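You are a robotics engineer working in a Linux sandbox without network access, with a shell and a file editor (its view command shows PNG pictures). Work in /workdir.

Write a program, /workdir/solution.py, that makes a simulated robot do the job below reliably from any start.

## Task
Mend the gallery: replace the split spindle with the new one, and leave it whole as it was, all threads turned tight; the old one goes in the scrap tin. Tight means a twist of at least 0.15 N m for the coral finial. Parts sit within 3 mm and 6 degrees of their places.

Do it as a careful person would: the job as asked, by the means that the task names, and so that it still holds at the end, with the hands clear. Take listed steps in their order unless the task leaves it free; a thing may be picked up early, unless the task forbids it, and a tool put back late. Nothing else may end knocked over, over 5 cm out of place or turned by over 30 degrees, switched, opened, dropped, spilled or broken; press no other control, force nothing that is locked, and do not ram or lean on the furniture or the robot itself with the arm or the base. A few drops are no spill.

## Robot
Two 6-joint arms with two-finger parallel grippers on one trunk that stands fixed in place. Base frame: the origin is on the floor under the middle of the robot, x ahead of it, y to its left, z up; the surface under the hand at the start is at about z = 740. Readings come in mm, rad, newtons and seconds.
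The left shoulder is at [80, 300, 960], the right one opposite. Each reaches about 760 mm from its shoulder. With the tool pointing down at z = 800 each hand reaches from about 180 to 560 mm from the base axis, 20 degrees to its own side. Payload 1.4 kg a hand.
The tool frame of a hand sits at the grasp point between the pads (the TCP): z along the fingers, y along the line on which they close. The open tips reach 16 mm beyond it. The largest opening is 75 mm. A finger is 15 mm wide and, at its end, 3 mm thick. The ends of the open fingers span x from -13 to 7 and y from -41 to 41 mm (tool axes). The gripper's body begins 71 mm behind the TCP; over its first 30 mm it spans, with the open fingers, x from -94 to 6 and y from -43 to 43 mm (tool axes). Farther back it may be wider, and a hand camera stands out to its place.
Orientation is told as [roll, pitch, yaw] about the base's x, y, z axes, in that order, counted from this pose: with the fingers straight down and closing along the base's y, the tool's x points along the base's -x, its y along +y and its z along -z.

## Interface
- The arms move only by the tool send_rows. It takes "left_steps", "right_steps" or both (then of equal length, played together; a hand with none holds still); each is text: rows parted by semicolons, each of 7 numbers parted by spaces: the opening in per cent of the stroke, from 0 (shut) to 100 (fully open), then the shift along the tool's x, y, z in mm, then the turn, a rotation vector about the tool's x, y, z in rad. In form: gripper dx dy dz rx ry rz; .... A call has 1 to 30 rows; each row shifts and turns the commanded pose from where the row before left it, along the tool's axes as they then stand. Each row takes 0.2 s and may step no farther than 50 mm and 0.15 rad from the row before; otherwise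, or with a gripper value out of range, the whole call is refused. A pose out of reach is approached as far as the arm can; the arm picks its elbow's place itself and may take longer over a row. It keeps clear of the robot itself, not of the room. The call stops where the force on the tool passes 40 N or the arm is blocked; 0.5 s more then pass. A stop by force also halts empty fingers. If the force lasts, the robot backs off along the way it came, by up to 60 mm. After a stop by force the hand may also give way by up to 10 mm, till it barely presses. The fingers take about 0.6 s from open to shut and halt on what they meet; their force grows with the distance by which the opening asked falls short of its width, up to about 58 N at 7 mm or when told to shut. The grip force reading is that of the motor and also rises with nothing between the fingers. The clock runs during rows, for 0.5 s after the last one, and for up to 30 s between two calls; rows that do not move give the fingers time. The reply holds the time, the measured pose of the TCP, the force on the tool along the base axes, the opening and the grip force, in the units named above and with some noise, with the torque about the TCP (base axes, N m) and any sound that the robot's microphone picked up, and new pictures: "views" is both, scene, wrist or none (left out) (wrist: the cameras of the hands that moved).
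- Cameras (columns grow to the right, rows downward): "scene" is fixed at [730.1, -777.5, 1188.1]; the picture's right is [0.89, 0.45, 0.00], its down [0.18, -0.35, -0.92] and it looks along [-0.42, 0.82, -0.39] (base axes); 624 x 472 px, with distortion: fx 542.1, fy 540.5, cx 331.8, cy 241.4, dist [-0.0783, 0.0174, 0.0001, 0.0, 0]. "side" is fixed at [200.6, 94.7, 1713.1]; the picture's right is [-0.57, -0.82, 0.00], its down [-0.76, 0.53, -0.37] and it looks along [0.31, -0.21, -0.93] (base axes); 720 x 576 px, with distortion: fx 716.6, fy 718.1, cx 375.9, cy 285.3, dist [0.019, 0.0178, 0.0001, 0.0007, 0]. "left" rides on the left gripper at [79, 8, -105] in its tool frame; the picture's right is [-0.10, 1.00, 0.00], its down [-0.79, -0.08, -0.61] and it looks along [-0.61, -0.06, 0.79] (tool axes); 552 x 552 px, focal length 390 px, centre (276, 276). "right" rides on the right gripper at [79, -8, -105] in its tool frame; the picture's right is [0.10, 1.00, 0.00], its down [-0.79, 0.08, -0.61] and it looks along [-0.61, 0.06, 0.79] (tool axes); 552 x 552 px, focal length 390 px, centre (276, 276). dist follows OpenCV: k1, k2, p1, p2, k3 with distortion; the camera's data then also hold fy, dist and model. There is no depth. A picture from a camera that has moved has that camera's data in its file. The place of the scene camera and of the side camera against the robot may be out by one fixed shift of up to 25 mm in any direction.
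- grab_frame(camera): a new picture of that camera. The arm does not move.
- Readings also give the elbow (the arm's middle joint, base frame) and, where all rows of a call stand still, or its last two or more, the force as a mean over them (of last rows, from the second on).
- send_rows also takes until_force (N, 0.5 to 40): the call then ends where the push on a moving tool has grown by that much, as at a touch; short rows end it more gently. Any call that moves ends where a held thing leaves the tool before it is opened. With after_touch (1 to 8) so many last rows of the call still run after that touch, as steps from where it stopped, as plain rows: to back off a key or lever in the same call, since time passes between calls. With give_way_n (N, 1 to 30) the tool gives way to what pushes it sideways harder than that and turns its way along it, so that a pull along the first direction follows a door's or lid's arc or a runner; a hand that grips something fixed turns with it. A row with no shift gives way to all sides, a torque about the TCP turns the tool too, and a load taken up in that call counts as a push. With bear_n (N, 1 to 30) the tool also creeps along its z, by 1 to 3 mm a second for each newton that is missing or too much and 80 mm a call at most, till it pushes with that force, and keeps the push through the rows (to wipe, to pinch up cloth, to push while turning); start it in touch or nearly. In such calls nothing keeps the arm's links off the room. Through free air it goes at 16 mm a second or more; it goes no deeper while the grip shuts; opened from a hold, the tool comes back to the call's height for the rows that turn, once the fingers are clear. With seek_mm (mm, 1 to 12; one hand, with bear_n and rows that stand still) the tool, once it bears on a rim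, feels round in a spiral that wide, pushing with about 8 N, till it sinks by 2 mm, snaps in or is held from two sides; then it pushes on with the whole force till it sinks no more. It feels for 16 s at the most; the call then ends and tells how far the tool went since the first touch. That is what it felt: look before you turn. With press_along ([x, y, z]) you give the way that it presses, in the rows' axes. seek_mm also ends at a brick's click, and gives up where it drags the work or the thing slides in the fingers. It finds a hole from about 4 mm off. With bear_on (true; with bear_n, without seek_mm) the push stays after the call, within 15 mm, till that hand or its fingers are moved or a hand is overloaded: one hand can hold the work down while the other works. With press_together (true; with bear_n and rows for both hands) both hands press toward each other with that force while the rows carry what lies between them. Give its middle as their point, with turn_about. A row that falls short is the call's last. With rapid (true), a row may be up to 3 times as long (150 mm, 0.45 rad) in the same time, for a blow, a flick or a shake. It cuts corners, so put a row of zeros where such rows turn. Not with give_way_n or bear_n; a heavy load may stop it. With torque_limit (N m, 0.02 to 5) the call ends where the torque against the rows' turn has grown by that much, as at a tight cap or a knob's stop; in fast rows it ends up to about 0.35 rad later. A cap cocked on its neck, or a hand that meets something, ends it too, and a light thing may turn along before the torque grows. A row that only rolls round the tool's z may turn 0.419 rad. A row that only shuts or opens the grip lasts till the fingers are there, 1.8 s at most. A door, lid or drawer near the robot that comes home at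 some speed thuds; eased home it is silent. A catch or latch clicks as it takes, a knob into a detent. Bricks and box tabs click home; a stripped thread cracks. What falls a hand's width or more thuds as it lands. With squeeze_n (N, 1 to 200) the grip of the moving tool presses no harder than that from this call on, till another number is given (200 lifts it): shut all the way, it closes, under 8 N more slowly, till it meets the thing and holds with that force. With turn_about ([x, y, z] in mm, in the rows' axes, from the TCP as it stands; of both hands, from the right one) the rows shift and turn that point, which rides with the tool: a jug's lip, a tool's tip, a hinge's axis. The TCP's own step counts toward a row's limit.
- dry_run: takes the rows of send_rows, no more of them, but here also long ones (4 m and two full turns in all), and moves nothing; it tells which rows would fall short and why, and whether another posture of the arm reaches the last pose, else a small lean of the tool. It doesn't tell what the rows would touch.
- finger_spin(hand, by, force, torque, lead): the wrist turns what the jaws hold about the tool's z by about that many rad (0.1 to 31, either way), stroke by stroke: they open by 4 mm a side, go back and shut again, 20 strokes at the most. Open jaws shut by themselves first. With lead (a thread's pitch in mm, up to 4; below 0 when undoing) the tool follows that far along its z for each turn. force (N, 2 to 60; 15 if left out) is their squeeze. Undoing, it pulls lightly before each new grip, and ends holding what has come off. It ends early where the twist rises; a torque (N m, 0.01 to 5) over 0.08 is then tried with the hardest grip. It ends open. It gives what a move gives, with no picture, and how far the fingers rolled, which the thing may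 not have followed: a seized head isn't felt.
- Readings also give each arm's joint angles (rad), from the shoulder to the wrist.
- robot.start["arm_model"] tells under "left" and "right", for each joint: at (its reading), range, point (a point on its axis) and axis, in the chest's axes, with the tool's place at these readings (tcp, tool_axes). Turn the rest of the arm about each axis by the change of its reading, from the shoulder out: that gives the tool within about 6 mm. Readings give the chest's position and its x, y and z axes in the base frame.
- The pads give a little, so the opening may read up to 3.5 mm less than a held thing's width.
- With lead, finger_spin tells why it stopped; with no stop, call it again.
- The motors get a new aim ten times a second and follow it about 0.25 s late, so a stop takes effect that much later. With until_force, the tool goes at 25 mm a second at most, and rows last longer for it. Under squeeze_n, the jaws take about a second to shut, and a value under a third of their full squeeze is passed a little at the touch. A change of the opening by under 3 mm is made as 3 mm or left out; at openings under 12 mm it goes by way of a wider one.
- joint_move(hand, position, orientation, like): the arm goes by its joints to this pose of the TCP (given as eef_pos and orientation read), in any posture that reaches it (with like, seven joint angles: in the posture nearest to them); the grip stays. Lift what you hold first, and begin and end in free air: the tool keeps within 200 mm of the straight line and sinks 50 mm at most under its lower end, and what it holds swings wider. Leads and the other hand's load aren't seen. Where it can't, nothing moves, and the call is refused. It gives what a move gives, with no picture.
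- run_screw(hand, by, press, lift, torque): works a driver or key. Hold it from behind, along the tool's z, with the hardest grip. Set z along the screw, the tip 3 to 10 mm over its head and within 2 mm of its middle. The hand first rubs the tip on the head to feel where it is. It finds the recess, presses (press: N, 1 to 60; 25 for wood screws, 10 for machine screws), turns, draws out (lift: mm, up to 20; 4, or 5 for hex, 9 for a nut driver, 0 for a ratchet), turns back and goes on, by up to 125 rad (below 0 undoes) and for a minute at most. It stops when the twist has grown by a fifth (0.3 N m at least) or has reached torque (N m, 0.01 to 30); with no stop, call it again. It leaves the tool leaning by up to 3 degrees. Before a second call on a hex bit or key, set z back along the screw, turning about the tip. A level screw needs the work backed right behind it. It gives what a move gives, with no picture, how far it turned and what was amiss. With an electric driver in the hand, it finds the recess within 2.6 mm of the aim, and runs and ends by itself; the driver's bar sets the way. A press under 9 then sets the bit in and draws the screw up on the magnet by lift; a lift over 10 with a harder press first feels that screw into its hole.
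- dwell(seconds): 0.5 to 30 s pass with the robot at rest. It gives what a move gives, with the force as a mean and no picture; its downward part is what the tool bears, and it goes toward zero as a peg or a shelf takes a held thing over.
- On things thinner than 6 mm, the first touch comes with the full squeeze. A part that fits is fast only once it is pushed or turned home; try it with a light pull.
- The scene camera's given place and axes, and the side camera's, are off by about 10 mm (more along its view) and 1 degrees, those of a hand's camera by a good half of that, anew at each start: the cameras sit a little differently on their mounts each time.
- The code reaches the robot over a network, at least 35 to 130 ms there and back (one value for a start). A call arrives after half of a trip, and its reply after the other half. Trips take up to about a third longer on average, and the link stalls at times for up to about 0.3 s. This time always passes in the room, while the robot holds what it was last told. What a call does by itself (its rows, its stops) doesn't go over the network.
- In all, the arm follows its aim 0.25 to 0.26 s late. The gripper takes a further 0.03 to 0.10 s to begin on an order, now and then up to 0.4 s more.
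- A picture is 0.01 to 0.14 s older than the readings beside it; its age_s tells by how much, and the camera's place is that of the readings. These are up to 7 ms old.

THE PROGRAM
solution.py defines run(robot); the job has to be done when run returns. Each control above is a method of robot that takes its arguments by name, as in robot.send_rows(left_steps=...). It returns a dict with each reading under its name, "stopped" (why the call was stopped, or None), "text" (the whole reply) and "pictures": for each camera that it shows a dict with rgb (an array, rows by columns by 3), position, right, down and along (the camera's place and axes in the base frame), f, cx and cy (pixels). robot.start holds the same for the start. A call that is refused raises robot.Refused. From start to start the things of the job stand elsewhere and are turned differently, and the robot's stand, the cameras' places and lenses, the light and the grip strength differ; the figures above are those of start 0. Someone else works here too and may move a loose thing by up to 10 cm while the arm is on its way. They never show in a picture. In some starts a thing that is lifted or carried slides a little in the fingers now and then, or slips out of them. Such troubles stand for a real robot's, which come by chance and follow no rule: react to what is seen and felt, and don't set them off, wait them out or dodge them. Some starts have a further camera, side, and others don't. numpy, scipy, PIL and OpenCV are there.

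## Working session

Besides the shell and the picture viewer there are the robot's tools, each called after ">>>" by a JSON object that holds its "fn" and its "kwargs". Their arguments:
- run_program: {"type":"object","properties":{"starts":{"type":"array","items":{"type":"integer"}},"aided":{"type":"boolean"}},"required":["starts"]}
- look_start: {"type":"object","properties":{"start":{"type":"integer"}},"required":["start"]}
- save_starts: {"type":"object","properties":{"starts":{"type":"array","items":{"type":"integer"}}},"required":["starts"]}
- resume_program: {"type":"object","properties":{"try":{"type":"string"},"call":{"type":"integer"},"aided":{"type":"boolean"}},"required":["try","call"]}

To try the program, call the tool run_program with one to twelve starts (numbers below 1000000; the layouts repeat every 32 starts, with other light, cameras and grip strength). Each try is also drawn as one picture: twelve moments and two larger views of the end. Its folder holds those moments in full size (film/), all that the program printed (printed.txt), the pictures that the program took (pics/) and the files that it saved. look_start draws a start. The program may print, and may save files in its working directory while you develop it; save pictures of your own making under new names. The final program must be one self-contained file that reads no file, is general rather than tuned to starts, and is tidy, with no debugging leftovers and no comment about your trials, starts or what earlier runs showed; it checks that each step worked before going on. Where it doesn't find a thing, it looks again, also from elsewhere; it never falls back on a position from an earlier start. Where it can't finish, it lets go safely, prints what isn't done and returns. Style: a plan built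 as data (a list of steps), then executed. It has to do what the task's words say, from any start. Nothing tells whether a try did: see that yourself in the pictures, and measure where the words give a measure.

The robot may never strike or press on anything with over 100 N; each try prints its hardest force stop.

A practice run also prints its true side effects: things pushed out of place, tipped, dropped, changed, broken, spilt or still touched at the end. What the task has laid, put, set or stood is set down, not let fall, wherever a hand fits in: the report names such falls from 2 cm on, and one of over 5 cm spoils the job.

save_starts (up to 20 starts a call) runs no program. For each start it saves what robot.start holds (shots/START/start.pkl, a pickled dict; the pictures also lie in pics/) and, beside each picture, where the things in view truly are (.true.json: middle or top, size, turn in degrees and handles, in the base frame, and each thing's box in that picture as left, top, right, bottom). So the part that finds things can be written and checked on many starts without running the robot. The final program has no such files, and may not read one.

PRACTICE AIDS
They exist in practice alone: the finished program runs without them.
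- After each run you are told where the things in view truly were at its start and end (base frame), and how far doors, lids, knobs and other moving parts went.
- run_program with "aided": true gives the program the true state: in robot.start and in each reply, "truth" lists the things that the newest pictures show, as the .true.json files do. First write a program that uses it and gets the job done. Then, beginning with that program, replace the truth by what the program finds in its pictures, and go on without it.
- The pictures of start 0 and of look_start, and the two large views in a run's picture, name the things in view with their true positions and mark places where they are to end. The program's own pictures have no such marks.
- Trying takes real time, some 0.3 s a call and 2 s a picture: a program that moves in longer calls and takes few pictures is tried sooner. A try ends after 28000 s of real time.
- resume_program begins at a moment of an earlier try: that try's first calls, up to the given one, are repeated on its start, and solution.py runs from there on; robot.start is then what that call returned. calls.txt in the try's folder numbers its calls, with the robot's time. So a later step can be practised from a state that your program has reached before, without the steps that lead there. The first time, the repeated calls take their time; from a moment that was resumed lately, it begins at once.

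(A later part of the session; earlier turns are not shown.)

>>> {"fn": "run_program", "kwargs": {"starts": [288,289,290,291,292,294,295,296,301,307,311,298], "aided": true}}

```text
start 288: the program ran to its end; ended at 1225 s after 493 calls; force stops 0; side effects: none; picture: runs/024_start288/film.png
truly, at the start (base frame, mm): spindle middle [508.0, -70.0, 822.0], turned -90.0 degrees; spindle middle [488.0, -425.0, 796.0], turned -90.0 degrees; spindle middle [508.0, -160.0, 822.0], turned -90.0 degrees; spindle middle [508.0, -205.0, 822.0], turned -90.0 degrees; spindle middle [508.0, -250.0, 822.0], turned -90.0 degrees; gallery rail middle [508.0, -160.0, 859.0], turned -90.0 degrees; oak capping strip middle [508.0, -160.0, 870.0], turned -90.0 degrees; brass collar middle [508.0, -20.0, 878.0], turned -90.0 degrees; brass collar middle [508.0, -300.0, 878.0], turned -90.0 degrees; coral finial middle [508.0, -20.0, 899.0], turned -90.0 degrees; coral finial middle [508.0, -300.0, 899.0], turned -90.0 degrees; split spindle middle [508.0, -115.0, 822.0], turned -90.0 degrees; scrap tray top [528.0, 140.0, 756.0], turned -90.0 degrees; repair work board middle [443.0, -160.0, 753.0], turned -90.0 degrees; dresser gallery middle [473.0, -160.0, 822.0], turned -90.0 degrees; scrap tin middle [528.0, 140.0, 764.0], turned -90.0 degrees
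truly, at the end (base frame, mm): spindle middle [509.0, -70.0, 822.0], turned -90.0 degrees; spindle middle [509.0, -115.0, 822.0], turned 2.0 degrees; spindle middle [509.0, -160.0, 822.0], turned -90.0 degrees; spindle middle [509.0, -205.0, 822.0], turned -93.0 degrees; spindle middle [509.0, -250.0, 822.0], turned -90.0 degrees; gallery rail middle [357.0, -161.0, 776.0], turned -91.0 degrees; oak capping strip middle [357.0, -161.0, 764.0], turned -91.0 degrees; brass collar middle [441.0, 40.0, 755.0], turned -124.0 degrees; brass collar middle [367.0, -360.0, 755.0], turned 153.0 degrees; coral finial middle [370.0, 38.0, 769.0], turned 20.0 degrees; coral finial middle [436.0, -359.0, 769.0], turned -32.0 degrees; split spindle middle [534.0, 139.0, 764.0], turned -106.0 degrees; scrap tray top [528.0, 140.0, 756.0], turned -90.0 degrees; dresser gallery middle [474.0, -160.0, 822.0], turned -90.0 degrees; repair work board middle [443.0, -160.0, 753.0], turned -90.0 degrees; gallery leaflet middle [729.0, -181.0, 873.0], turned -90.0 degrees
unscrew left finial: induced drop
take off rail: induced drop
scrap split spindle: induced drop
put on new spindle: induced drop

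start 289: the program ran to its end; ended at 1108 s after 440 calls; force stops 0; side effects: none; picture: runs/024_start289/film.png
truly, at the start (base frame, mm): spindle middle [338.0, 239.0, 822.0], turned -45.0 degrees; spindle middle [575.0, -26.0, 796.0], turned -45.0 degrees; spindle middle [402.0, 175.0, 822.0], turned -45.0 degrees; spindle middle [433.0, 144.0, 822.0], turned -45.0 degrees; spindle middle [465.0, 112.0, 822.0], turned -45.0 degrees; gallery rail middle [402.0, 175.0, 859.0], turned -45.0 degrees; oak capping strip middle [402.0, 175.0, 870.0], turned -45.0 degrees; brass collar middle [303.0, 274.0, 878.0], turned -45.0 degrees; brass collar middle [501.0, 76.0, 878.0], turned -45.0 degrees; coral finial middle [303.0, 274.0, 899.0], turned -45.0 degrees; coral finial middle [501.0, 76.0, 899.0], turned -45.0 degrees; split spindle middle [370.0, 207.0, 822.0], turned -45.0 degrees; scrap tray top [204.0, 402.0, 756.0], turned -45.0 degrees; gallery leaflet middle [545.0, 358.0, 873.0], turned -47.0 degrees; dresser gallery middle [377.0, 151.0, 822.0], turned -45.0 degrees; repair work board middle [356.0, 129.0, 753.0], turned -45.0 degrees
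truly, at the end (base frame, mm): spindle middle [342.0, 240.0, 822.0], turned -43.0 degrees; spindle middle [373.0, 207.0, 822.0], turned -168.0 degrees; spindle middle [405.0, 175.0, 822.0], turned -44.0 degrees; spindle middle [436.0, 142.0, 822.0], turned -47.0 degrees; spindle middle [467.0, 110.0, 822.0], turned -46.0 degrees; gallery rail middle [295.0, 71.0, 776.0], turned -46.0 degrees; oak capping strip middle [293.0, 71.0, 764.0], turned -46.0 degrees; brass collar middle [489.0, -112.0, 755.0], turned 23.0 degrees; brass collar middle [443.0, -66.0, 755.0], turned -60.0 degrees; coral finial middle [273.0, 131.0, 764.0], turned -126.0 degrees; coral finial middle [401.0, 65.0, 809.0], turned 118.0 degrees; split spindle middle [197.0, 400.0, 764.0], turned -106.0 degrees; scrap tray top [204.0, 402.0, 756.0], turned -45.0 degrees; dresser gallery middle [379.0, 150.0, 822.0], turned -46.0 degrees; repair work board middle [356.0, 129.0, 753.0], turned -45.0 degrees; gallery leaflet middle [545.0, 358.0, 873.0], turned -47.0 degrees
unscrew right finial: induced drop
unscrew right finial: the fingers have missed the right finial
take off rail: induced drop
scrap split spindle: induced drop
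put on new spindle: induced drop

start 290: the program ran to its end; ended at 1707 s after 506 calls; force stops 2, the hardest at 40 N; side effects: none; picture: runs/024_start290/film.png
truly, at the start (base frame, mm): spindle middle [458.0, -70.0, 822.0], turned -90.0 degrees; spindle middle [438.0, -425.0, 796.0], turned -90.0 degrees; spindle middle [458.0, -160.0, 822.0], turned -90.0 degrees; spindle middle [458.0, -205.0, 822.0], turned -90.0 degrees; spindle middle [458.0, -250.0, 822.0], turned -90.0 degrees; gallery rail middle [458.0, -160.0, 859.0], turned -90.0 degrees; oak capping strip middle [458.0, -160.0, 870.0], turned -90.0 degrees; brass collar middle [458.0, -20.0, 878.0], turned -90.0 degrees; brass collar middle [458.0, -300.0, 878.0], turned -90.0 degrees; coral finial middle [458.0, -20.0, 899.0], turned -90.0 degrees; coral finial middle [458.0, -300.0, 899.0], turned -90.0 degrees; split spindle middle [458.0, -115.0, 822.0], turned -90.0 degrees; scrap tray top [478.0, 140.0, 756.0], turned -90.0 degrees; dresser gallery middle [423.0, -160.0, 822.0], turned -90.0 degrees; repair work board middle [393.0, -160.0, 753.0], turned -90.0 degrees; scrap tin middle [478.0, 140.0, 764.0], turned -90.0 degrees
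truly, at the end (base frame, mm): spindle middle [461.0, -69.0, 822.0], turned -90.0 degrees; spindle middle [461.0, -114.0, 822.0], turned -40.0 degrees; spindle middle [460.0, -159.0, 822.0], turned -90.0 degrees; spindle middle [460.0, -204.0, 822.0], turned -90.0 degrees; spindle middle [460.0, -249.0, 822.0], turned -90.0 degrees; gallery rail middle [355.0, -128.0, 759.0], turned -89.0 degrees; oak capping strip middle [303.0, -162.0, 764.0], turned -87.0 degrees; brass collar middle [317.0, 108.0, 755.0], turned -82.0 degrees; brass collar middle [428.0, -338.0, 755.0], turned 107.0 degrees; coral finial middle [315.0, 40.0, 769.0], turned 29.0 degrees; coral finial middle [386.0, -359.0, 769.0], turned 24.0 degrees; split spindle middle [484.0, 138.0, 763.0], turned -120.0 degrees; scrap tray top [478.0, 140.0, 756.0], turned -90.0 degrees; dresser gallery middle [426.0, -158.0, 822.0], turned -91.0 degrees; repair work board middle [393.0, -160.0, 753.0], turned -90.0 degrees; gallery leaflet middle [687.0, -169.0, 873.0], turned -90.0 degrees
unscrew right finial: induced drop
take off right collar: induced drop
take off right collar: no hand can move the right collar
take off right collar: no hand can move the right collar
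take off right collar: no hand can move the right collar
take off right collar: no hand can move the right collar
GAVE UP at 4
take off rail: induced drop
take off rail: stopped in row 5 (right hand): the force on the tool passed its limit at 40 N (the readings are from after the stop); the commanded pose is now the measured one
take off rail: the fingers have missed the rail
take off rail: no hand can move the rail
take off rail: stopped in row 12 (right hand): the force on the tool passed its limit at 40 N (the readings are from after the stop); the commanded pose is now the measured one
GAVE UP at 8
scrap split spindle: induced drop
put on new spindle: induced drop

start 291: the program ran to its end; ended at 758 s after 318 calls; force stops 0; side effects: none; picture: runs/024_start291/film.png
truly, at the start (base frame, mm): spindle middle [408.0, 80.0, 822.0], turned -90.0 degrees; spindle middle [388.0, -275.0, 796.0], turned -90.0 degrees; spindle middle [408.0, -10.0, 822.0], turned -90.0 degrees; spindle middle [408.0, -55.0, 822.0], turned -90.0 degrees; spindle middle [408.0, -100.0, 822.0], turned -90.0 degrees; gallery rail middle [408.0, -10.0, 859.0], turned -90.0 degrees; oak capping strip middle [408.0, -10.0, 870.0], turned -90.0 degrees; brass collar middle [408.0, 130.0, 878.0], turned -90.0 degrees; brass collar middle [408.0, -150.0, 878.0], turned -90.0 degrees; coral finial middle [408.0, 130.0, 899.0], turned -90.0 degrees; coral finial middle [408.0, -150.0, 899.0], turned -90.0 degrees; split spindle middle [408.0, 35.0, 822.0], turned -90.0 degrees; scrap tray top [428.0, 290.0, 756.0], turned -90.0 degrees; scrap tin middle [428.0, 290.0, 764.0], turned -90.0 degrees; paint-spattered t-shirt middle [675.0, 364.0, 780.0], its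 own corners (two of the hem, then the upper outer ends) [[557.0, 373.0, 742.0], [686.0, 383.0, 741.0], [573.0, 258.0, 741.0], [602.0, 433.0, 741.0]], the middle of its top edge [808.0, 338.0, 746.0], 13% lying open; duster middle [672.0, -363.0, 758.0], its own corners [[732.0, -334.0, 741.0], [807.0, -405.0, 751.0], [599.0, -459.0, 741.0], [590.0, -247.0, 741.0]], 27% lying open
truly, at the end (base frame, mm): spindle middle [410.0, 80.0, 822.0], turned -90.0 degrees; spindle middle [411.0, 35.0, 822.0], turned 121.0 degrees; spindle middle [411.0, -10.0, 822.0], turned -90.0 degrees; spindle middle [411.0, -55.0, 822.0], turned -89.0 degrees; spindle middle [411.0, -100.0, 822.0], turned -90.0 degrees; gallery rail middle [257.0, -8.0, 776.0], turned -90.0 degrees; oak capping strip middle [258.0, -7.0, 764.0], turned -91.0 degrees; brass collar middle [264.0, 258.0, 755.0], turned -135.0 degrees; brass collar middle [270.0, -212.0, 755.0], turned -98.0 degrees; coral finial middle [265.0, 193.0, 769.0], turned -163.0 degrees; coral finial middle [335.0, -210.0, 769.0], turned 101.0 degrees; split spindle middle [427.0, 291.0, 763.0], turned -89.0 degrees; scrap tray top [428.0, 290.0, 756.0], turned -90.0 degrees; dresser gallery middle [376.0, -10.0, 822.0], turned -90.0 degrees; repair work board middle [343.0, -10.0, 753.0], turned -90.0 degrees; gallery leaflet middle [655.0, -2.0, 873.0], turned -94.0 degrees
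unscrew left finial: induced drop
take off rail: induced drop
scrap split spindle: induced drop
put on new spindle: induced drop

start 292: the program ran to its end; ended at 1542 s after 620 calls; force stops 0; side effects: none; picture: runs/024_start292/film.png
truly, at the start (base frame, mm): spindle middle [373.0, 204.0, 822.0], turned -45.0 degrees; spindle middle [610.0, -62.0, 796.0], turned -45.0 degrees; spindle middle [437.0, 140.0, 822.0], turned -45.0 degrees; spindle middle [469.0, 108.0, 822.0], turned -45.0 degrees; spindle middle [501.0, 76.0, 822.0], turned -45.0 degrees; gallery rail middle [437.0, 140.0, 859.0], turned -45.0 degrees; oak capping strip middle [437.0, 140.0, 870.0], turned -45.0 degrees; brass collar middle [338.0, 239.0, 878.0], turned -45.0 degrees; brass collar middle [536.0, 41.0, 878.0], turned -45.0 degrees; coral finial middle [338.0, 239.0, 899.0], turned -45.0 degrees; coral finial middle [536.0, 41.0, 899.0], turned -45.0 degrees; split spindle middle [405.0, 172.0, 822.0], turned -45.0 degrees; scrap tray top [239.0, 366.0, 756.0], turned -45.0 degrees; gallery leaflet middle [582.0, 327.0, 873.0], turned -44.0 degrees; scrap tin middle [239.0, 366.0, 764.0], turned -45.0 degrees; dresser gallery middle [412.0, 115.0, 822.0], turned -45.0 degrees
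truly, at the end (base frame, mm): spindle middle [373.0, 203.0, 822.0], turned -89.0 degrees; spindle middle [405.0, 172.0, 822.0], turned 108.0 degrees; spindle middle [437.0, 127.0, 824.0], turned -60.0 degrees; spindle middle [470.0, 108.0, 822.0], turned -44.0 degrees; spindle middle [501.0, 76.0, 822.0], turned -45.0 degrees; gallery rail middle [328.0, 34.0, 776.0], turned -46.0 degrees; oak capping strip middle [328.0, 35.0, 764.0], turned -48.0 degrees; brass collar middle [287.0, 184.0, 795.0], turned -136.0 degrees; brass collar middle [460.0, -116.0, 755.0], turned 26.0 degrees; coral finial middle [323.0, 150.0, 809.0], turned -14.0 degrees; coral finial middle [534.0, -147.0, 764.0], turned -49.0 degrees; split spindle middle [240.0, 369.0, 763.0], turned -106.0 degrees; dresser gallery middle [412.0, 115.0, 822.0], turned -45.0 degrees; repair work board middle [391.0, 94.0, 753.0], turned -45.0 degrees; gallery leaflet middle [582.0, 327.0, 873.0], turned -44.0 degrees; scrap tin middle [239.0, 366.0, 764.0], turned -45.0 degrees
take off right collar: the fingers have missed the right collar
take off right collar: induced drop
take off right collar: the right collar is not where it should be
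take off right collar: there is no place to look from
take off right collar: the right collar does not sit in the fingers
GAVE UP at 4
put away: the hand cannot put the right collar there
put away: the hand cannot put the right collar there
put away: the right collar is stuck
put away: the right collar is stuck
put away: stopped in row 2 (right hand): the held thing left the tool; the commanded pose is now the measured one
unscrew left finial: induced drop
take off rail: induced drop
take off rail: the fingers have missed the rail
scrap split spindle: induced drop
put on new spindle: induced drop

start 294: the program ran to its end; ended at 1047 s after 387 calls; force stops 0; side effects: none; picture: runs/024_start294/film.png
truly, at the start (base frame, mm): spindle middle [408.0, 30.0, 822.0], turned -90.0 degrees; spindle middle [388.0, -325.0, 796.0], turned -90.0 degrees; spindle middle [408.0, -60.0, 822.0], turned -90.0 degrees; spindle middle [408.0, -105.0, 822.0], turned -90.0 degrees; spindle middle [408.0, -150.0, 822.0], turned -90.0 degrees; gallery rail middle [408.0, -60.0, 859.0], turned -90.0 degrees; oak capping strip middle [408.0, -60.0, 870.0], turned -90.0 degrees; brass collar middle [408.0, 80.0, 878.0], turned -90.0 degrees; brass collar middle [408.0, -200.0, 878.0], turned -90.0 degrees; coral finial middle [408.0, 80.0, 899.0], turned -90.0 degrees; coral finial middle [408.0, -200.0, 899.0], turned -90.0 degrees; split spindle middle [408.0, -15.0, 822.0], turned -90.0 degrees; scrap tray top [428.0, 240.0, 756.0], turned -90.0 degrees; scrap tin middle [428.0, 240.0, 764.0], turned -90.0 degrees; dresser gallery middle [373.0, -60.0, 822.0], turned -90.0 degrees; repair work board middle [343.0, -60.0, 753.0], turned -90.0 degrees
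truly, at the end (base frame, mm): spindle middle [408.0, 30.0, 822.0], turned -90.0 degrees; spindle middle [278.0, -98.0, 760.0], turned 179.0 degrees; spindle middle [409.0, -60.0, 822.0], turned -90.0 degrees; spindle middle [409.0, -105.0, 822.0], turned -90.0 degrees; spindle middle [409.0, -150.0, 822.0], turned -90.0 degrees; gallery rail middle [256.0, -60.0, 776.0], turned -90.0 degrees; oak capping strip middle [254.0, -61.0, 764.0], turned -91.0 degrees; brass collar middle [277.0, 172.0, 755.0], turned 123.0 degrees; brass collar middle [265.0, -325.0, 755.0], turned -168.0 degrees; coral finial middle [333.0, 140.0, 769.0], turned -20.0 degrees; coral finial middle [263.0, -261.0, 769.0], turned -114.0 degrees; split spindle middle [430.0, 236.0, 764.0], turned -91.0 degrees; scrap tray top [432.0, 238.0, 756.0], turned -90.0 degrees; scrap tin middle [432.0, 238.0, 764.0], turned -90.0 degrees; repair work board middle [343.0, -60.0, 753.0], turned -90.0 degrees; dresser gallery middle [374.0, -60.0, 822.0], turned -90.0 degrees
unscrew right finial: induced drop
take off left collar: the fingers have missed the left collar
take off left collar: the fingers have missed the left collar
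take off left collar: the fingers have missed the left collar
take off left collar: the fingers have missed the left collar
take off left collar: the fingers have missed the left collar
GAVE UP at 6
take off rail: induced drop
scrap split spindle: induced drop
put on new spindle: induced drop
put on new spindle: no hand can move the new spindle
put on new spindle: no hand can move the new spindle
put on new spindle: no hand can move the new spindle
put on new spindle: no hand can move the new spindle
GAVE UP at 11

start 295: the program ran to its end; ended at 821 s after 377 calls; force stops 2, the hardest at 42 N; side effects: none; picture: runs/024_start295/film.png
truly, at the start (base frame, mm): spindle middle [408.0, -20.0, 822.0], turned -90.0 degrees; spindle middle [388.0, -375.0, 796.0], turned -90.0 degrees; spindle middle [408.0, -110.0, 822.0], turned -90.0 degrees; spindle middle [408.0, -155.0, 822.0], turned -90.0 degrees; spindle middle [408.0, -200.0, 822.0], turned -90.0 degrees; gallery rail middle [408.0, -110.0, 859.0], turned -90.0 degrees; oak capping strip middle [408.0, -110.0, 870.0], turned -90.0 degrees; brass collar middle [408.0, 30.0, 878.0], turned -90.0 degrees; brass collar middle [408.0, -250.0, 878.0], turned -90.0 degrees; coral finial middle [408.0, 30.0, 899.0], turned -90.0 degrees; coral finial middle [408.0, -250.0, 899.0], turned -90.0 degrees; split spindle middle [408.0, -65.0, 822.0], turned -90.0 degrees; scrap tray top [428.0, 190.0, 756.0], turned -90.0 degrees; scrap tin middle [428.0, 190.0, 764.0], turned -90.0 degrees; repair work board middle [343.0, -110.0, 753.0], turned -90.0 degrees; dresser gallery middle [373.0, -110.0, 822.0], turned -90.0 degrees
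truly, at the end (base frame, mm): spindle middle [409.0, -20.0, 822.0], turned -90.0 degrees; spindle middle [408.0, -179.0, 799.0], turned -40.0 degrees; spindle middle [409.0, -110.0, 822.0], turned -89.0 degrees; spindle middle [409.0, -155.0, 822.0], turned -85.0 degrees; spindle middle [410.0, -200.0, 822.0], turned -75.0 degrees; gallery rail middle [341.0, -105.0, 799.0], turned -89.0 degrees; oak capping strip middle [256.0, -112.0, 764.0], turned -90.0 degrees; brass collar middle [266.0, 155.0, 755.0], turned -70.0 degrees; brass collar middle [265.0, 88.0, 755.0], turned -117.0 degrees; coral finial middle [334.0, 92.0, 769.0], turned 29.0 degrees; coral finial middle [335.0, -310.0, 769.0], turned -175.0 degrees; split spindle middle [409.0, -65.0, 822.0], turned -90.0 degrees; scrap tray top [428.0, 190.0, 756.0], turned -90.0 degrees; scrap tin middle [428.0, 190.0, 764.0], turned -90.0 degrees; dresser gallery middle [374.0, -110.0, 822.0], turned -90.0 degrees; repair work board middle [343.0, -110.0, 753.0], turned -90.0 degrees
put away: 100.133 is not a number from 0 to 100
put away: 100.133 is not a number from 0 to 100
put away: 100.133 is not a number from 0 to 100
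put away: 100.133 is not a number from 0 to 100
clear away: 100.133 is not a number from 0 to 100
clear away: 100.133 is not a number from 0 to 100
clear away: 100.133 is not a number from 0 to 100
clear away: 100.133 is not a number from 0 to 100
clear away: 100.133 is not a number from 0 to 100
find tin: 100.133 is not a number from 0 to 100
find tin: 100.133 is not a number from 0 to 100
find tin: 100.133 is not a number from 0 to 100
find tin: 100.133 is not a number from 0 to 100
find tin: 100.133 is not a number from 0 to 100
GAVE UP at 9
put away: 100.133 is not a number from 0 to 100
put away: 100.133 is not a number from 0 to 100
put away: 100.133 is not a number from 0 to 100
put away: 100.133 is not a number from 0 to 100
put away: 100.133 is not a number from 0 to 100
clear away: 100.133 is not a number from 0 to 100
clear away: 100.133 is not a number from 0 to 100
clear away: 100.133 is not a number from 0 to 100
clear away: 100.133 is not a number from 0 to 100
clear away: 100.133 is not a number from 0 to 100
scrap split spindle: 100.133 is not a number from 0 to 100
scrap split spindle: 100.133 is not a number from 0 to 100
scrap split spindle: 100.133 is not a number from 0 to 100
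scrap split spindle: 100.133 is not a number from 0 to 100
scrap split spindle: 100.133 is not a number from 0 to 100
GAVE UP at 10
put away: 100.133 is not a number from 0 to 100
put away: 100.133 is not a number from 0 to 100
put away: 100.133 is not a number from 0 to 100
put away: 100.133 is not a number from 0 to 100
put away: 100.133 is not a number from 0 to 100
clear away: 100.133 is not a number from 0 to 100
clear away: 100.133 is not a number from 0 to 100
clear away: 100.133 is not a number from 0 to 100
clear away: 100.133 is not a number from 0 to 100
clear away: 100.133 is not a number from 0 to 100
put on new spindle: stopped in row 18 (right hand): the force on the tool passed its limit at 42 N (the readings are from after the stop); the commanded pose is now the measured one
put on new spindle: induced drop
put on new spindle: stopped in row 1 (right hand): the force on the tool passed its limit at 40 N (the readings are from after the stop); the commanded pose is now the measured one
put on new spindle: no hand can move the new spindle
put on new spindle: no hand can move the new spindle
GAVE UP at 11

start 296: the program ran to its end; ended at 1740 s after 556 calls; force stops 0; side effects: none; picture: runs/024_start296/film.png
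truly, at the start (base frame, mm): spindle middle [458.0, -20.0, 822.0], turned -90.0 degrees; spindle middle [438.0, -375.0, 796.0], turned -90.0 degrees; spindle middle [458.0, -110.0, 822.0], turned -90.0 degrees; spindle middle [458.0, -155.0, 822.0], turned -90.0 degrees; spindle middle [458.0, -200.0, 822.0], turned -90.0 degrees; gallery rail middle [458.0, -110.0, 859.0], turned -90.0 degrees; oak capping strip middle [458.0, -110.0, 870.0], turned -90.0 degrees; brass collar middle [458.0, 30.0, 878.0], turned -90.0 degrees; brass collar middle [458.0, -250.0, 878.0], turned -90.0 degrees; coral finial middle [458.0, 30.0, 899.0], turned -90.0 degrees; coral finial middle [458.0, -250.0, 899.0], turned -90.0 degrees; split spindle middle [458.0, -65.0, 822.0], turned -90.0 degrees; scrap tray top [478.0, 190.0, 756.0], turned -90.0 degrees; scrap tin middle [478.0, 190.0, 764.0], turned -90.0 degrees; repair work board middle [393.0, -110.0, 753.0], turned -90.0 degrees; dresser gallery middle [423.0, -110.0, 822.0], turned -90.0 degrees
truly, at the end (base frame, mm): spindle middle [460.0, -65.0, 822.0], turned -139.0 degrees; spindle middle [315.0, -98.0, 760.0], turned 4.0 degrees; spindle middle [459.0, -110.0, 822.0], turned -90.0 degrees; spindle middle [459.0, -155.0, 822.0], turned -90.0 degrees; spindle middle [459.0, -200.0, 822.0], turned -90.0 degrees; gallery rail middle [266.0, -113.0, 767.0], turned -76.0 degrees; oak capping strip middle [354.0, -99.0, 766.0], turned -90.0 degrees; brass collar middle [317.0, 93.0, 755.0], turned -165.0 degrees; brass collar middle [316.0, -311.0, 755.0], turned -137.0 degrees; coral finial middle [384.0, 93.0, 769.0], turned -88.0 degrees; coral finial middle [382.0, -310.0, 769.0], turned 26.0 degrees;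 split spindle middle [475.0, 190.0, 764.0], turned -104.0 degrees; scrap tray top [478.0, 190.0, 756.0], turned -90.0 degrees; dresser gallery middle [424.0, -110.0, 822.0], turned -90.0 degrees; repair work board middle [393.0, -110.0, 753.0], turned -90.0 degrees; gallery leaflet middle [687.0, -79.0, 873.0], turned -87.0 degrees
unscrew right finial: induced drop
take off cap: stopped in row 11 (right hand): the held thing left the tool; the commanded pose is now the measured one
take off cap: induced drop
take off cap: no hand can move the cap
take off cap: no hand can move the cap
take off cap: no hand can move the cap
GAVE UP at 7
scrap split spindle: induced drop
put on new spindle: induced drop

start 301: the program ran to its end; ended at 996 s after 365 calls; force stops 0; side effects: ga split0 on the floor; picture: runs/024_start301/film.png
truly, at the start (base frame, mm): spindle middle [458.0, 30.0, 822.0], turned -90.0 degrees; spindle middle [438.0, -325.0, 796.0], turned -90.0 degrees; spindle middle [458.0, -60.0, 822.0], turned -90.0 degrees; spindle middle [458.0, -105.0, 822.0], turned -90.0 degrees; spindle middle [458.0, -150.0, 822.0], turned -90.0 degrees; gallery rail middle [458.0, -60.0, 859.0], turned -90.0 degrees; oak capping strip middle [458.0, -60.0, 870.0], turned -90.0 degrees; brass collar middle [458.0, 80.0, 878.0], turned -90.0 degrees; brass collar middle [458.0, -200.0, 878.0], turned -90.0 degrees; coral finial middle [458.0, 80.0, 899.0], turned -90.0 degrees; coral finial middle [458.0, -200.0, 899.0], turned -90.0 degrees; split spindle middle [458.0, -15.0, 822.0], turned -90.0 degrees; scrap tray top [478.0, 240.0, 756.0], turned -90.0 degrees; scrap tin middle [478.0, 240.0, 764.0], turned -90.0 degrees; repair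 work board middle [393.0, -60.0, 753.0], turned -90.0 degrees; dresser gallery middle [423.0, -60.0, 822.0], turned -90.0 degrees
truly, at the end (base frame, mm): spindle middle [459.0, 30.0, 822.0], turned -90.0 degrees; spindle middle [460.0, -15.0, 822.0], turned -106.0 degrees; spindle middle [459.0, -60.0, 822.0], turned -90.0 degrees; spindle middle [459.0, -105.0, 822.0], turned -90.0 degrees; spindle middle [459.0, -150.0, 822.0], turned -90.0 degrees; gallery rail middle [308.0, -61.0, 776.0], turned -90.0 degrees; oak capping strip middle [309.0, -60.0, 764.0], turned -89.0 degrees; brass collar middle [315.0, 142.0, 755.0], turned -162.0 degrees; brass collar middle [317.0, -261.0, 755.0], turned -95.0 degrees; coral finial middle [385.0, 141.0, 769.0], turned -163.0 degrees; coral finial middle [381.0, -144.0, 809.0], turned 120.0 degrees; split spindle middle [133.0, 231.0, 8.0], turned -36.0 degrees; scrap tray top [478.0, 240.0, 756.0], turned -90.0 degrees; dresser gallery middle [424.0, -60.0, 822.0], turned -90.0 degrees; repair work board middle [393.0, -60.0, 753.0], turned -90.0 degrees; gallery leaflet middle [699.0, -75.0, 873.0], turned -86.0 degrees
unscrew right finial: induced drop
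take off left collar: induced drop
take off cap: induced drop
scrap split spindle: induced drop
scrap split spindle: no hand can move the split spindle
scrap split spindle: no hand can move the split spindle
scrap split spindle: no hand can move the split spindle
scrap split spindle: no hand can move the split spindle
GAVE UP at 10
put on new spindle: induced drop

start 307: the program ran to its end; ended at 1672 s after 574 calls; force stops 1, the hardest at 40 N; side effects: none; picture: runs/024_start307/film.png
truly, at the start (base frame, mm): spindle middle [458.0, -120.0, 822.0], turned -90.0 degrees; spindle middle [438.0, -475.0, 796.0], turned -90.0 degrees; spindle middle [458.0, -210.0, 822.0], turned -90.0 degrees; spindle middle [458.0, -255.0, 822.0], turned -90.0 degrees; spindle middle [458.0, -300.0, 822.0], turned -90.0 degrees; gallery rail middle [458.0, -210.0, 859.0], turned -90.0 degrees; oak capping strip middle [458.0, -210.0, 870.0], turned -90.0 degrees; brass collar middle [458.0, -70.0, 878.0], turned -90.0 degrees; brass collar middle [458.0, -350.0, 878.0], turned -90.0 degrees; coral finial middle [458.0, -70.0, 899.0], turned -90.0 degrees; coral finial middle [458.0, -350.0, 899.0], turned -90.0 degrees; split spindle middle [458.0, -165.0, 822.0], turned -90.0 degrees; scrap tray top [478.0, 90.0, 756.0], turned -90.0 degrees; dresser gallery middle [423.0, -210.0, 822.0], turned -90.0 degrees; repair work board middle [393.0, -210.0, 753.0], turned -90.0 degrees; scrap tin middle [478.0, 90.0, 764.0], turned -90.0 degrees
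truly, at the end (base frame, mm): spindle middle [459.0, -120.0, 822.0], turned -90.0 degrees; spindle middle [459.0, -165.0, 822.0], turned 178.0 degrees; spindle middle [459.0, -210.0, 822.0], turned -90.0 degrees; spindle middle [459.0, -255.0, 822.0], turned -89.0 degrees; spindle middle [459.0, -300.0, 822.0], turned -87.0 degrees; gallery rail middle [307.0, -213.0, 767.0], turned -91.0 degrees; oak capping strip middle [341.0, -209.0, 761.0], turned -90.0 degrees; brass collar middle [316.0, -11.0, 755.0], turned -75.0 degrees; brass collar middle [320.0, -473.0, 755.0], turned -172.0 degrees; coral finial middle [384.0, -11.0, 769.0], turned -109.0 degrees; coral finial middle [385.0, -408.0, 769.0], turned -116.0 degrees; split spindle middle [483.0, 95.0, 763.0], turned -117.0 degrees; scrap tray top [478.0, 90.0, 756.0], turned -90.0 degrees; dresser gallery middle [424.0, -210.0, 822.0], turned -90.0 degrees; repair work board middle [393.0, -210.0, 753.0], turned -90.0 degrees; gallery leaflet middle [704.0, -217.0, 873.0], turned -88.0 degrees
unscrew left finial: induced drop
unscrew left finial: the left finial is not where it should be
unscrew left finial: the left finial is not where it should be
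unscrew left finial: the left finial is not where it should be
take off cap: induced drop
take off cap: no hand can move the cap
take off cap: no hand can move the cap
take off cap: 100.133 is not a number from 0 to 100
take off cap: 100.133 is not a number from 0 to 100
GAVE UP at 7
put away: 100.133 is not a number from 0 to 100
put away: 100.133 is not a number from 0 to 100
put away: 100.133 is not a number from 0 to 100
put away: 100.133 is not a number from 0 to 100
put away: 100.133 is not a number from 0 to 100
clear away: 100.133 is not a number from 0 to 100
clear away: 100.133 is not a number from 0 to 100
clear away: 100.133 is not a number from 0 to 100
clear away: 100.133 is not a number from 0 to 100
clear away: 100.133 is not a number from 0 to 100
take off rail: stopped in row 14 (right hand): the force on the tool passed its limit at 40 N (the readings are from after the stop); the commanded pose is now the measured one
take off rail: the rail is not where it should be
scrap split spindle: induced drop
put on new spindle: induced drop

start 311: the program ran to its end; ended at 1550 s after 536 calls; force stops 0; side effects: none; picture: runs/024_start311/film.png
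truly, at the start (base frame, mm): spindle middle [508.0, -120.0, 822.0], turned -90.0 degrees; spindle middle [488.0, -475.0, 796.0], turned -90.0 degrees; spindle middle [508.0, -210.0, 822.0], turned -90.0 degrees; spindle middle [508.0, -255.0, 822.0], turned -90.0 degrees; spindle middle [508.0, -300.0, 822.0], turned -90.0 degrees; gallery rail middle [508.0, -210.0, 859.0], turned -90.0 degrees; oak capping strip middle [508.0, -210.0, 870.0], turned -90.0 degrees; brass collar middle [508.0, -70.0, 878.0], turned -90.0 degrees; brass collar middle [508.0, -350.0, 878.0], turned -90.0 degrees; coral finial middle [508.0, -70.0, 899.0], turned -90.0 degrees; coral finial middle [508.0, -350.0, 899.0], turned -90.0 degrees; split spindle middle [508.0, -165.0, 822.0], turned -90.0 degrees; scrap tray top [528.0, 90.0, 756.0], turned -90.0 degrees; scrap tin middle [528.0, 90.0, 764.0], turned -90.0 degrees; paint-spattered t-shirt middle [775.0, 164.0, 780.0], its own corners (two of the hem, then the upper outer ends) [[657.0, 173.0, 742.0], [786.0, 183.0, 741.0], [673.0, 58.0, 741.0], [702.0, 233.0, 741.0]], the middle of its top edge [908.0, 138.0, 746.0], 13% lying open; corner block middle [545.0, -850.0, 747.0], turned -90.0 degrees
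truly, at the end (base frame, mm): spindle middle [509.0, -120.0, 822.0], turned -90.0 degrees; spindle middle [377.0, -140.0, 759.0], turned -31.0 degrees; spindle middle [509.0, -210.0, 822.0], turned -98.0 degrees; spindle middle [510.0, -255.0, 822.0], turned -90.0 degrees; spindle middle [510.0, -300.0, 822.0], turned -90.0 degrees; gallery rail middle [322.0, -218.0, 767.0], turned -69.0 degrees; oak capping strip middle [453.0, -196.0, 796.0], turned -92.0 degrees; brass collar middle [366.0, -14.0, 755.0], turned -77.0 degrees; brass collar middle [368.0, -411.0, 755.0], turned 45.0 degrees; coral finial middle [434.0, -13.0, 769.0], turned -90.0 degrees; coral finial middle [437.0, -411.0, 769.0], turned -169.0 degrees; split spindle middle [531.0, 88.0, 763.0], turned 61.0 degrees; scrap tray top [528.0, 90.0, 756.0], turned -90.0 degrees; dresser gallery middle [475.0, -211.0, 822.0], turned -90.0 degrees; repair work board middle [443.0, -210.0, 753.0], turned -90.0 degrees; scrap tin middle [528.0, 90.0, 764.0], turned -90.0 degrees
unscrew right finial: induced drop
take off cap: induced drop
take off cap: no hand can move the cap
take off cap: 100.133 is not a number from 0 to 100
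take off cap: 100.133 is not a number from 0 to 100
take off cap: 100.133 is not a number from 0 to 100
GAVE UP at 7
put away: 100.133 is not a number from 0 to 100
put away: 100.133 is not a number from 0 to 100
put away: 100.133 is not a number from 0 to 100
put away: 100.133 is not a number from 0 to 100
put away: 100.133 is not a number from 0 to 100
clear away: 100.133 is not a number from 0 to 100
clear away: 100.133 is not a number from 0 to 100
clear away: 100.133 is not a number from 0 to 100
clear away: 100.133 is not a number from 0 to 100
clear away: 100.133 is not a number from 0 to 100
take off rail: the right arm fell short
scrap split spindle: induced drop
put on new spindle: induced drop
put on new spindle: no hand can move the new spindle
put on new spindle: 100.133 is not a number from 0 to 100
put on new spindle: 100.133 is not a number from 0 to 100
put on new spindle: 100.133 is not a number from 0 to 100
GAVE UP at 11
put away: 100.133 is not a number from 0 to 100
put away: 100.133 is not a number from 0 to 100
put away: 100.133 is not a number from 0 to 100
put away: 100.133 is not a number from 0 to 100
put away: 100.133 is not a number from 0 to 100
clear away: 100.133 is not a number from 0 to 100
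clear away: 100.133 is not a number from 0 to 100
clear away: 100.133 is not a number from 0 to 100
clear away: 100.133 is not a number from 0 to 100
clear away: 100.133 is not a number from 0 to 100

start 298: the program ran to its end; ended at 1967 s after 602 calls; force stops 0; side effects: none; picture: runs/024_start298/film.png
truly, at the start (base frame, mm): spindle middle [458.0, -20.0, 822.0], turned -90.0 degrees; spindle middle [438.0, -375.0, 796.0], turned -90.0 degrees; spindle middle [458.0, -110.0, 822.0], turned -90.0 degrees; spindle middle [458.0, -155.0, 822.0], turned -90.0 degrees; spindle middle [458.0, -200.0, 822.0], turned -90.0 degrees; gallery rail middle [458.0, -110.0, 859.0], turned -90.0 degrees; oak capping strip middle [458.0, -110.0, 870.0], turned -90.0 degrees; brass collar middle [458.0, 30.0, 878.0], turned -90.0 degrees; brass collar middle [458.0, -250.0, 878.0], turned -90.0 degrees; coral finial middle [458.0, 30.0, 899.0], turned -90.0 degrees; coral finial middle [458.0, -250.0, 899.0], turned -90.0 degrees; split spindle middle [458.0, -65.0, 822.0], turned -90.0 degrees; scrap tray top [478.0, 190.0, 756.0], turned -90.0 degrees; scrap tin middle [478.0, 190.0, 764.0], turned -90.0 degrees; repair work board middle [393.0, -110.0, 753.0], turned -90.0 degrees; dresser gallery middle [423.0, -110.0, 822.0], turned -90.0 degrees
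truly, at the end (base frame, mm): spindle middle [458.0, -20.0, 822.0], turned -76.0 degrees; spindle middle [458.0, -65.0, 822.0], turned -50.0 degrees; spindle middle [458.0, -110.0, 822.0], turned -89.0 degrees; spindle middle [459.0, -155.0, 822.0], turned -89.0 degrees; spindle middle [459.0, -200.0, 822.0], turned -89.0 degrees; gallery rail middle [296.0, -115.0, 767.0], turned -88.0 degrees; oak capping strip middle [339.0, -118.0, 762.0], turned -90.0 degrees; brass collar middle [380.0, 93.0, 755.0], turned -116.0 degrees; brass collar middle [317.0, -377.0, 755.0], turned -120.0 degrees; coral finial middle [313.0, 96.0, 769.0], turned -107.0 degrees; coral finial middle [385.0, -309.0, 769.0], turned -172.0 degrees; split spindle middle [474.0, 191.0, 764.0], turned 75.0 degrees; scrap tray top [479.0, 190.0, 756.0], turned -90.0 degrees; dresser gallery middle [424.0, -111.0, 822.0], turned -89.0 degrees; repair work board middle [393.0, -110.0, 753.0], turned -90.0 degrees; gallery leaflet middle [681.0, -123.0, 873.0], turned -89.0 degrees
unscrew left finial: induced drop
take off cap: induced drop
take off cap: no hand can move the cap
take off cap: no hand can move the cap
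take off cap: no hand can move the cap
take off cap: no hand can move the cap
GAVE UP at 7
scrap split spindle: induced drop
put on new spindle: induced drop
```

```bash
cd /workdir; ls; wc -l src/*.py
```

```text
dev
lg.py
lst.py
lv.py
mont.py
ov.py
ovm.py
pics
pm.py
runs
shots
solution.py
src
start0
tmp
  223 src/a_geometry.py
  155 src/b_things.py
  203 src/c_vision.py
  490 src/d_arm.py
  799 src/e_job.py
 1870 total
```

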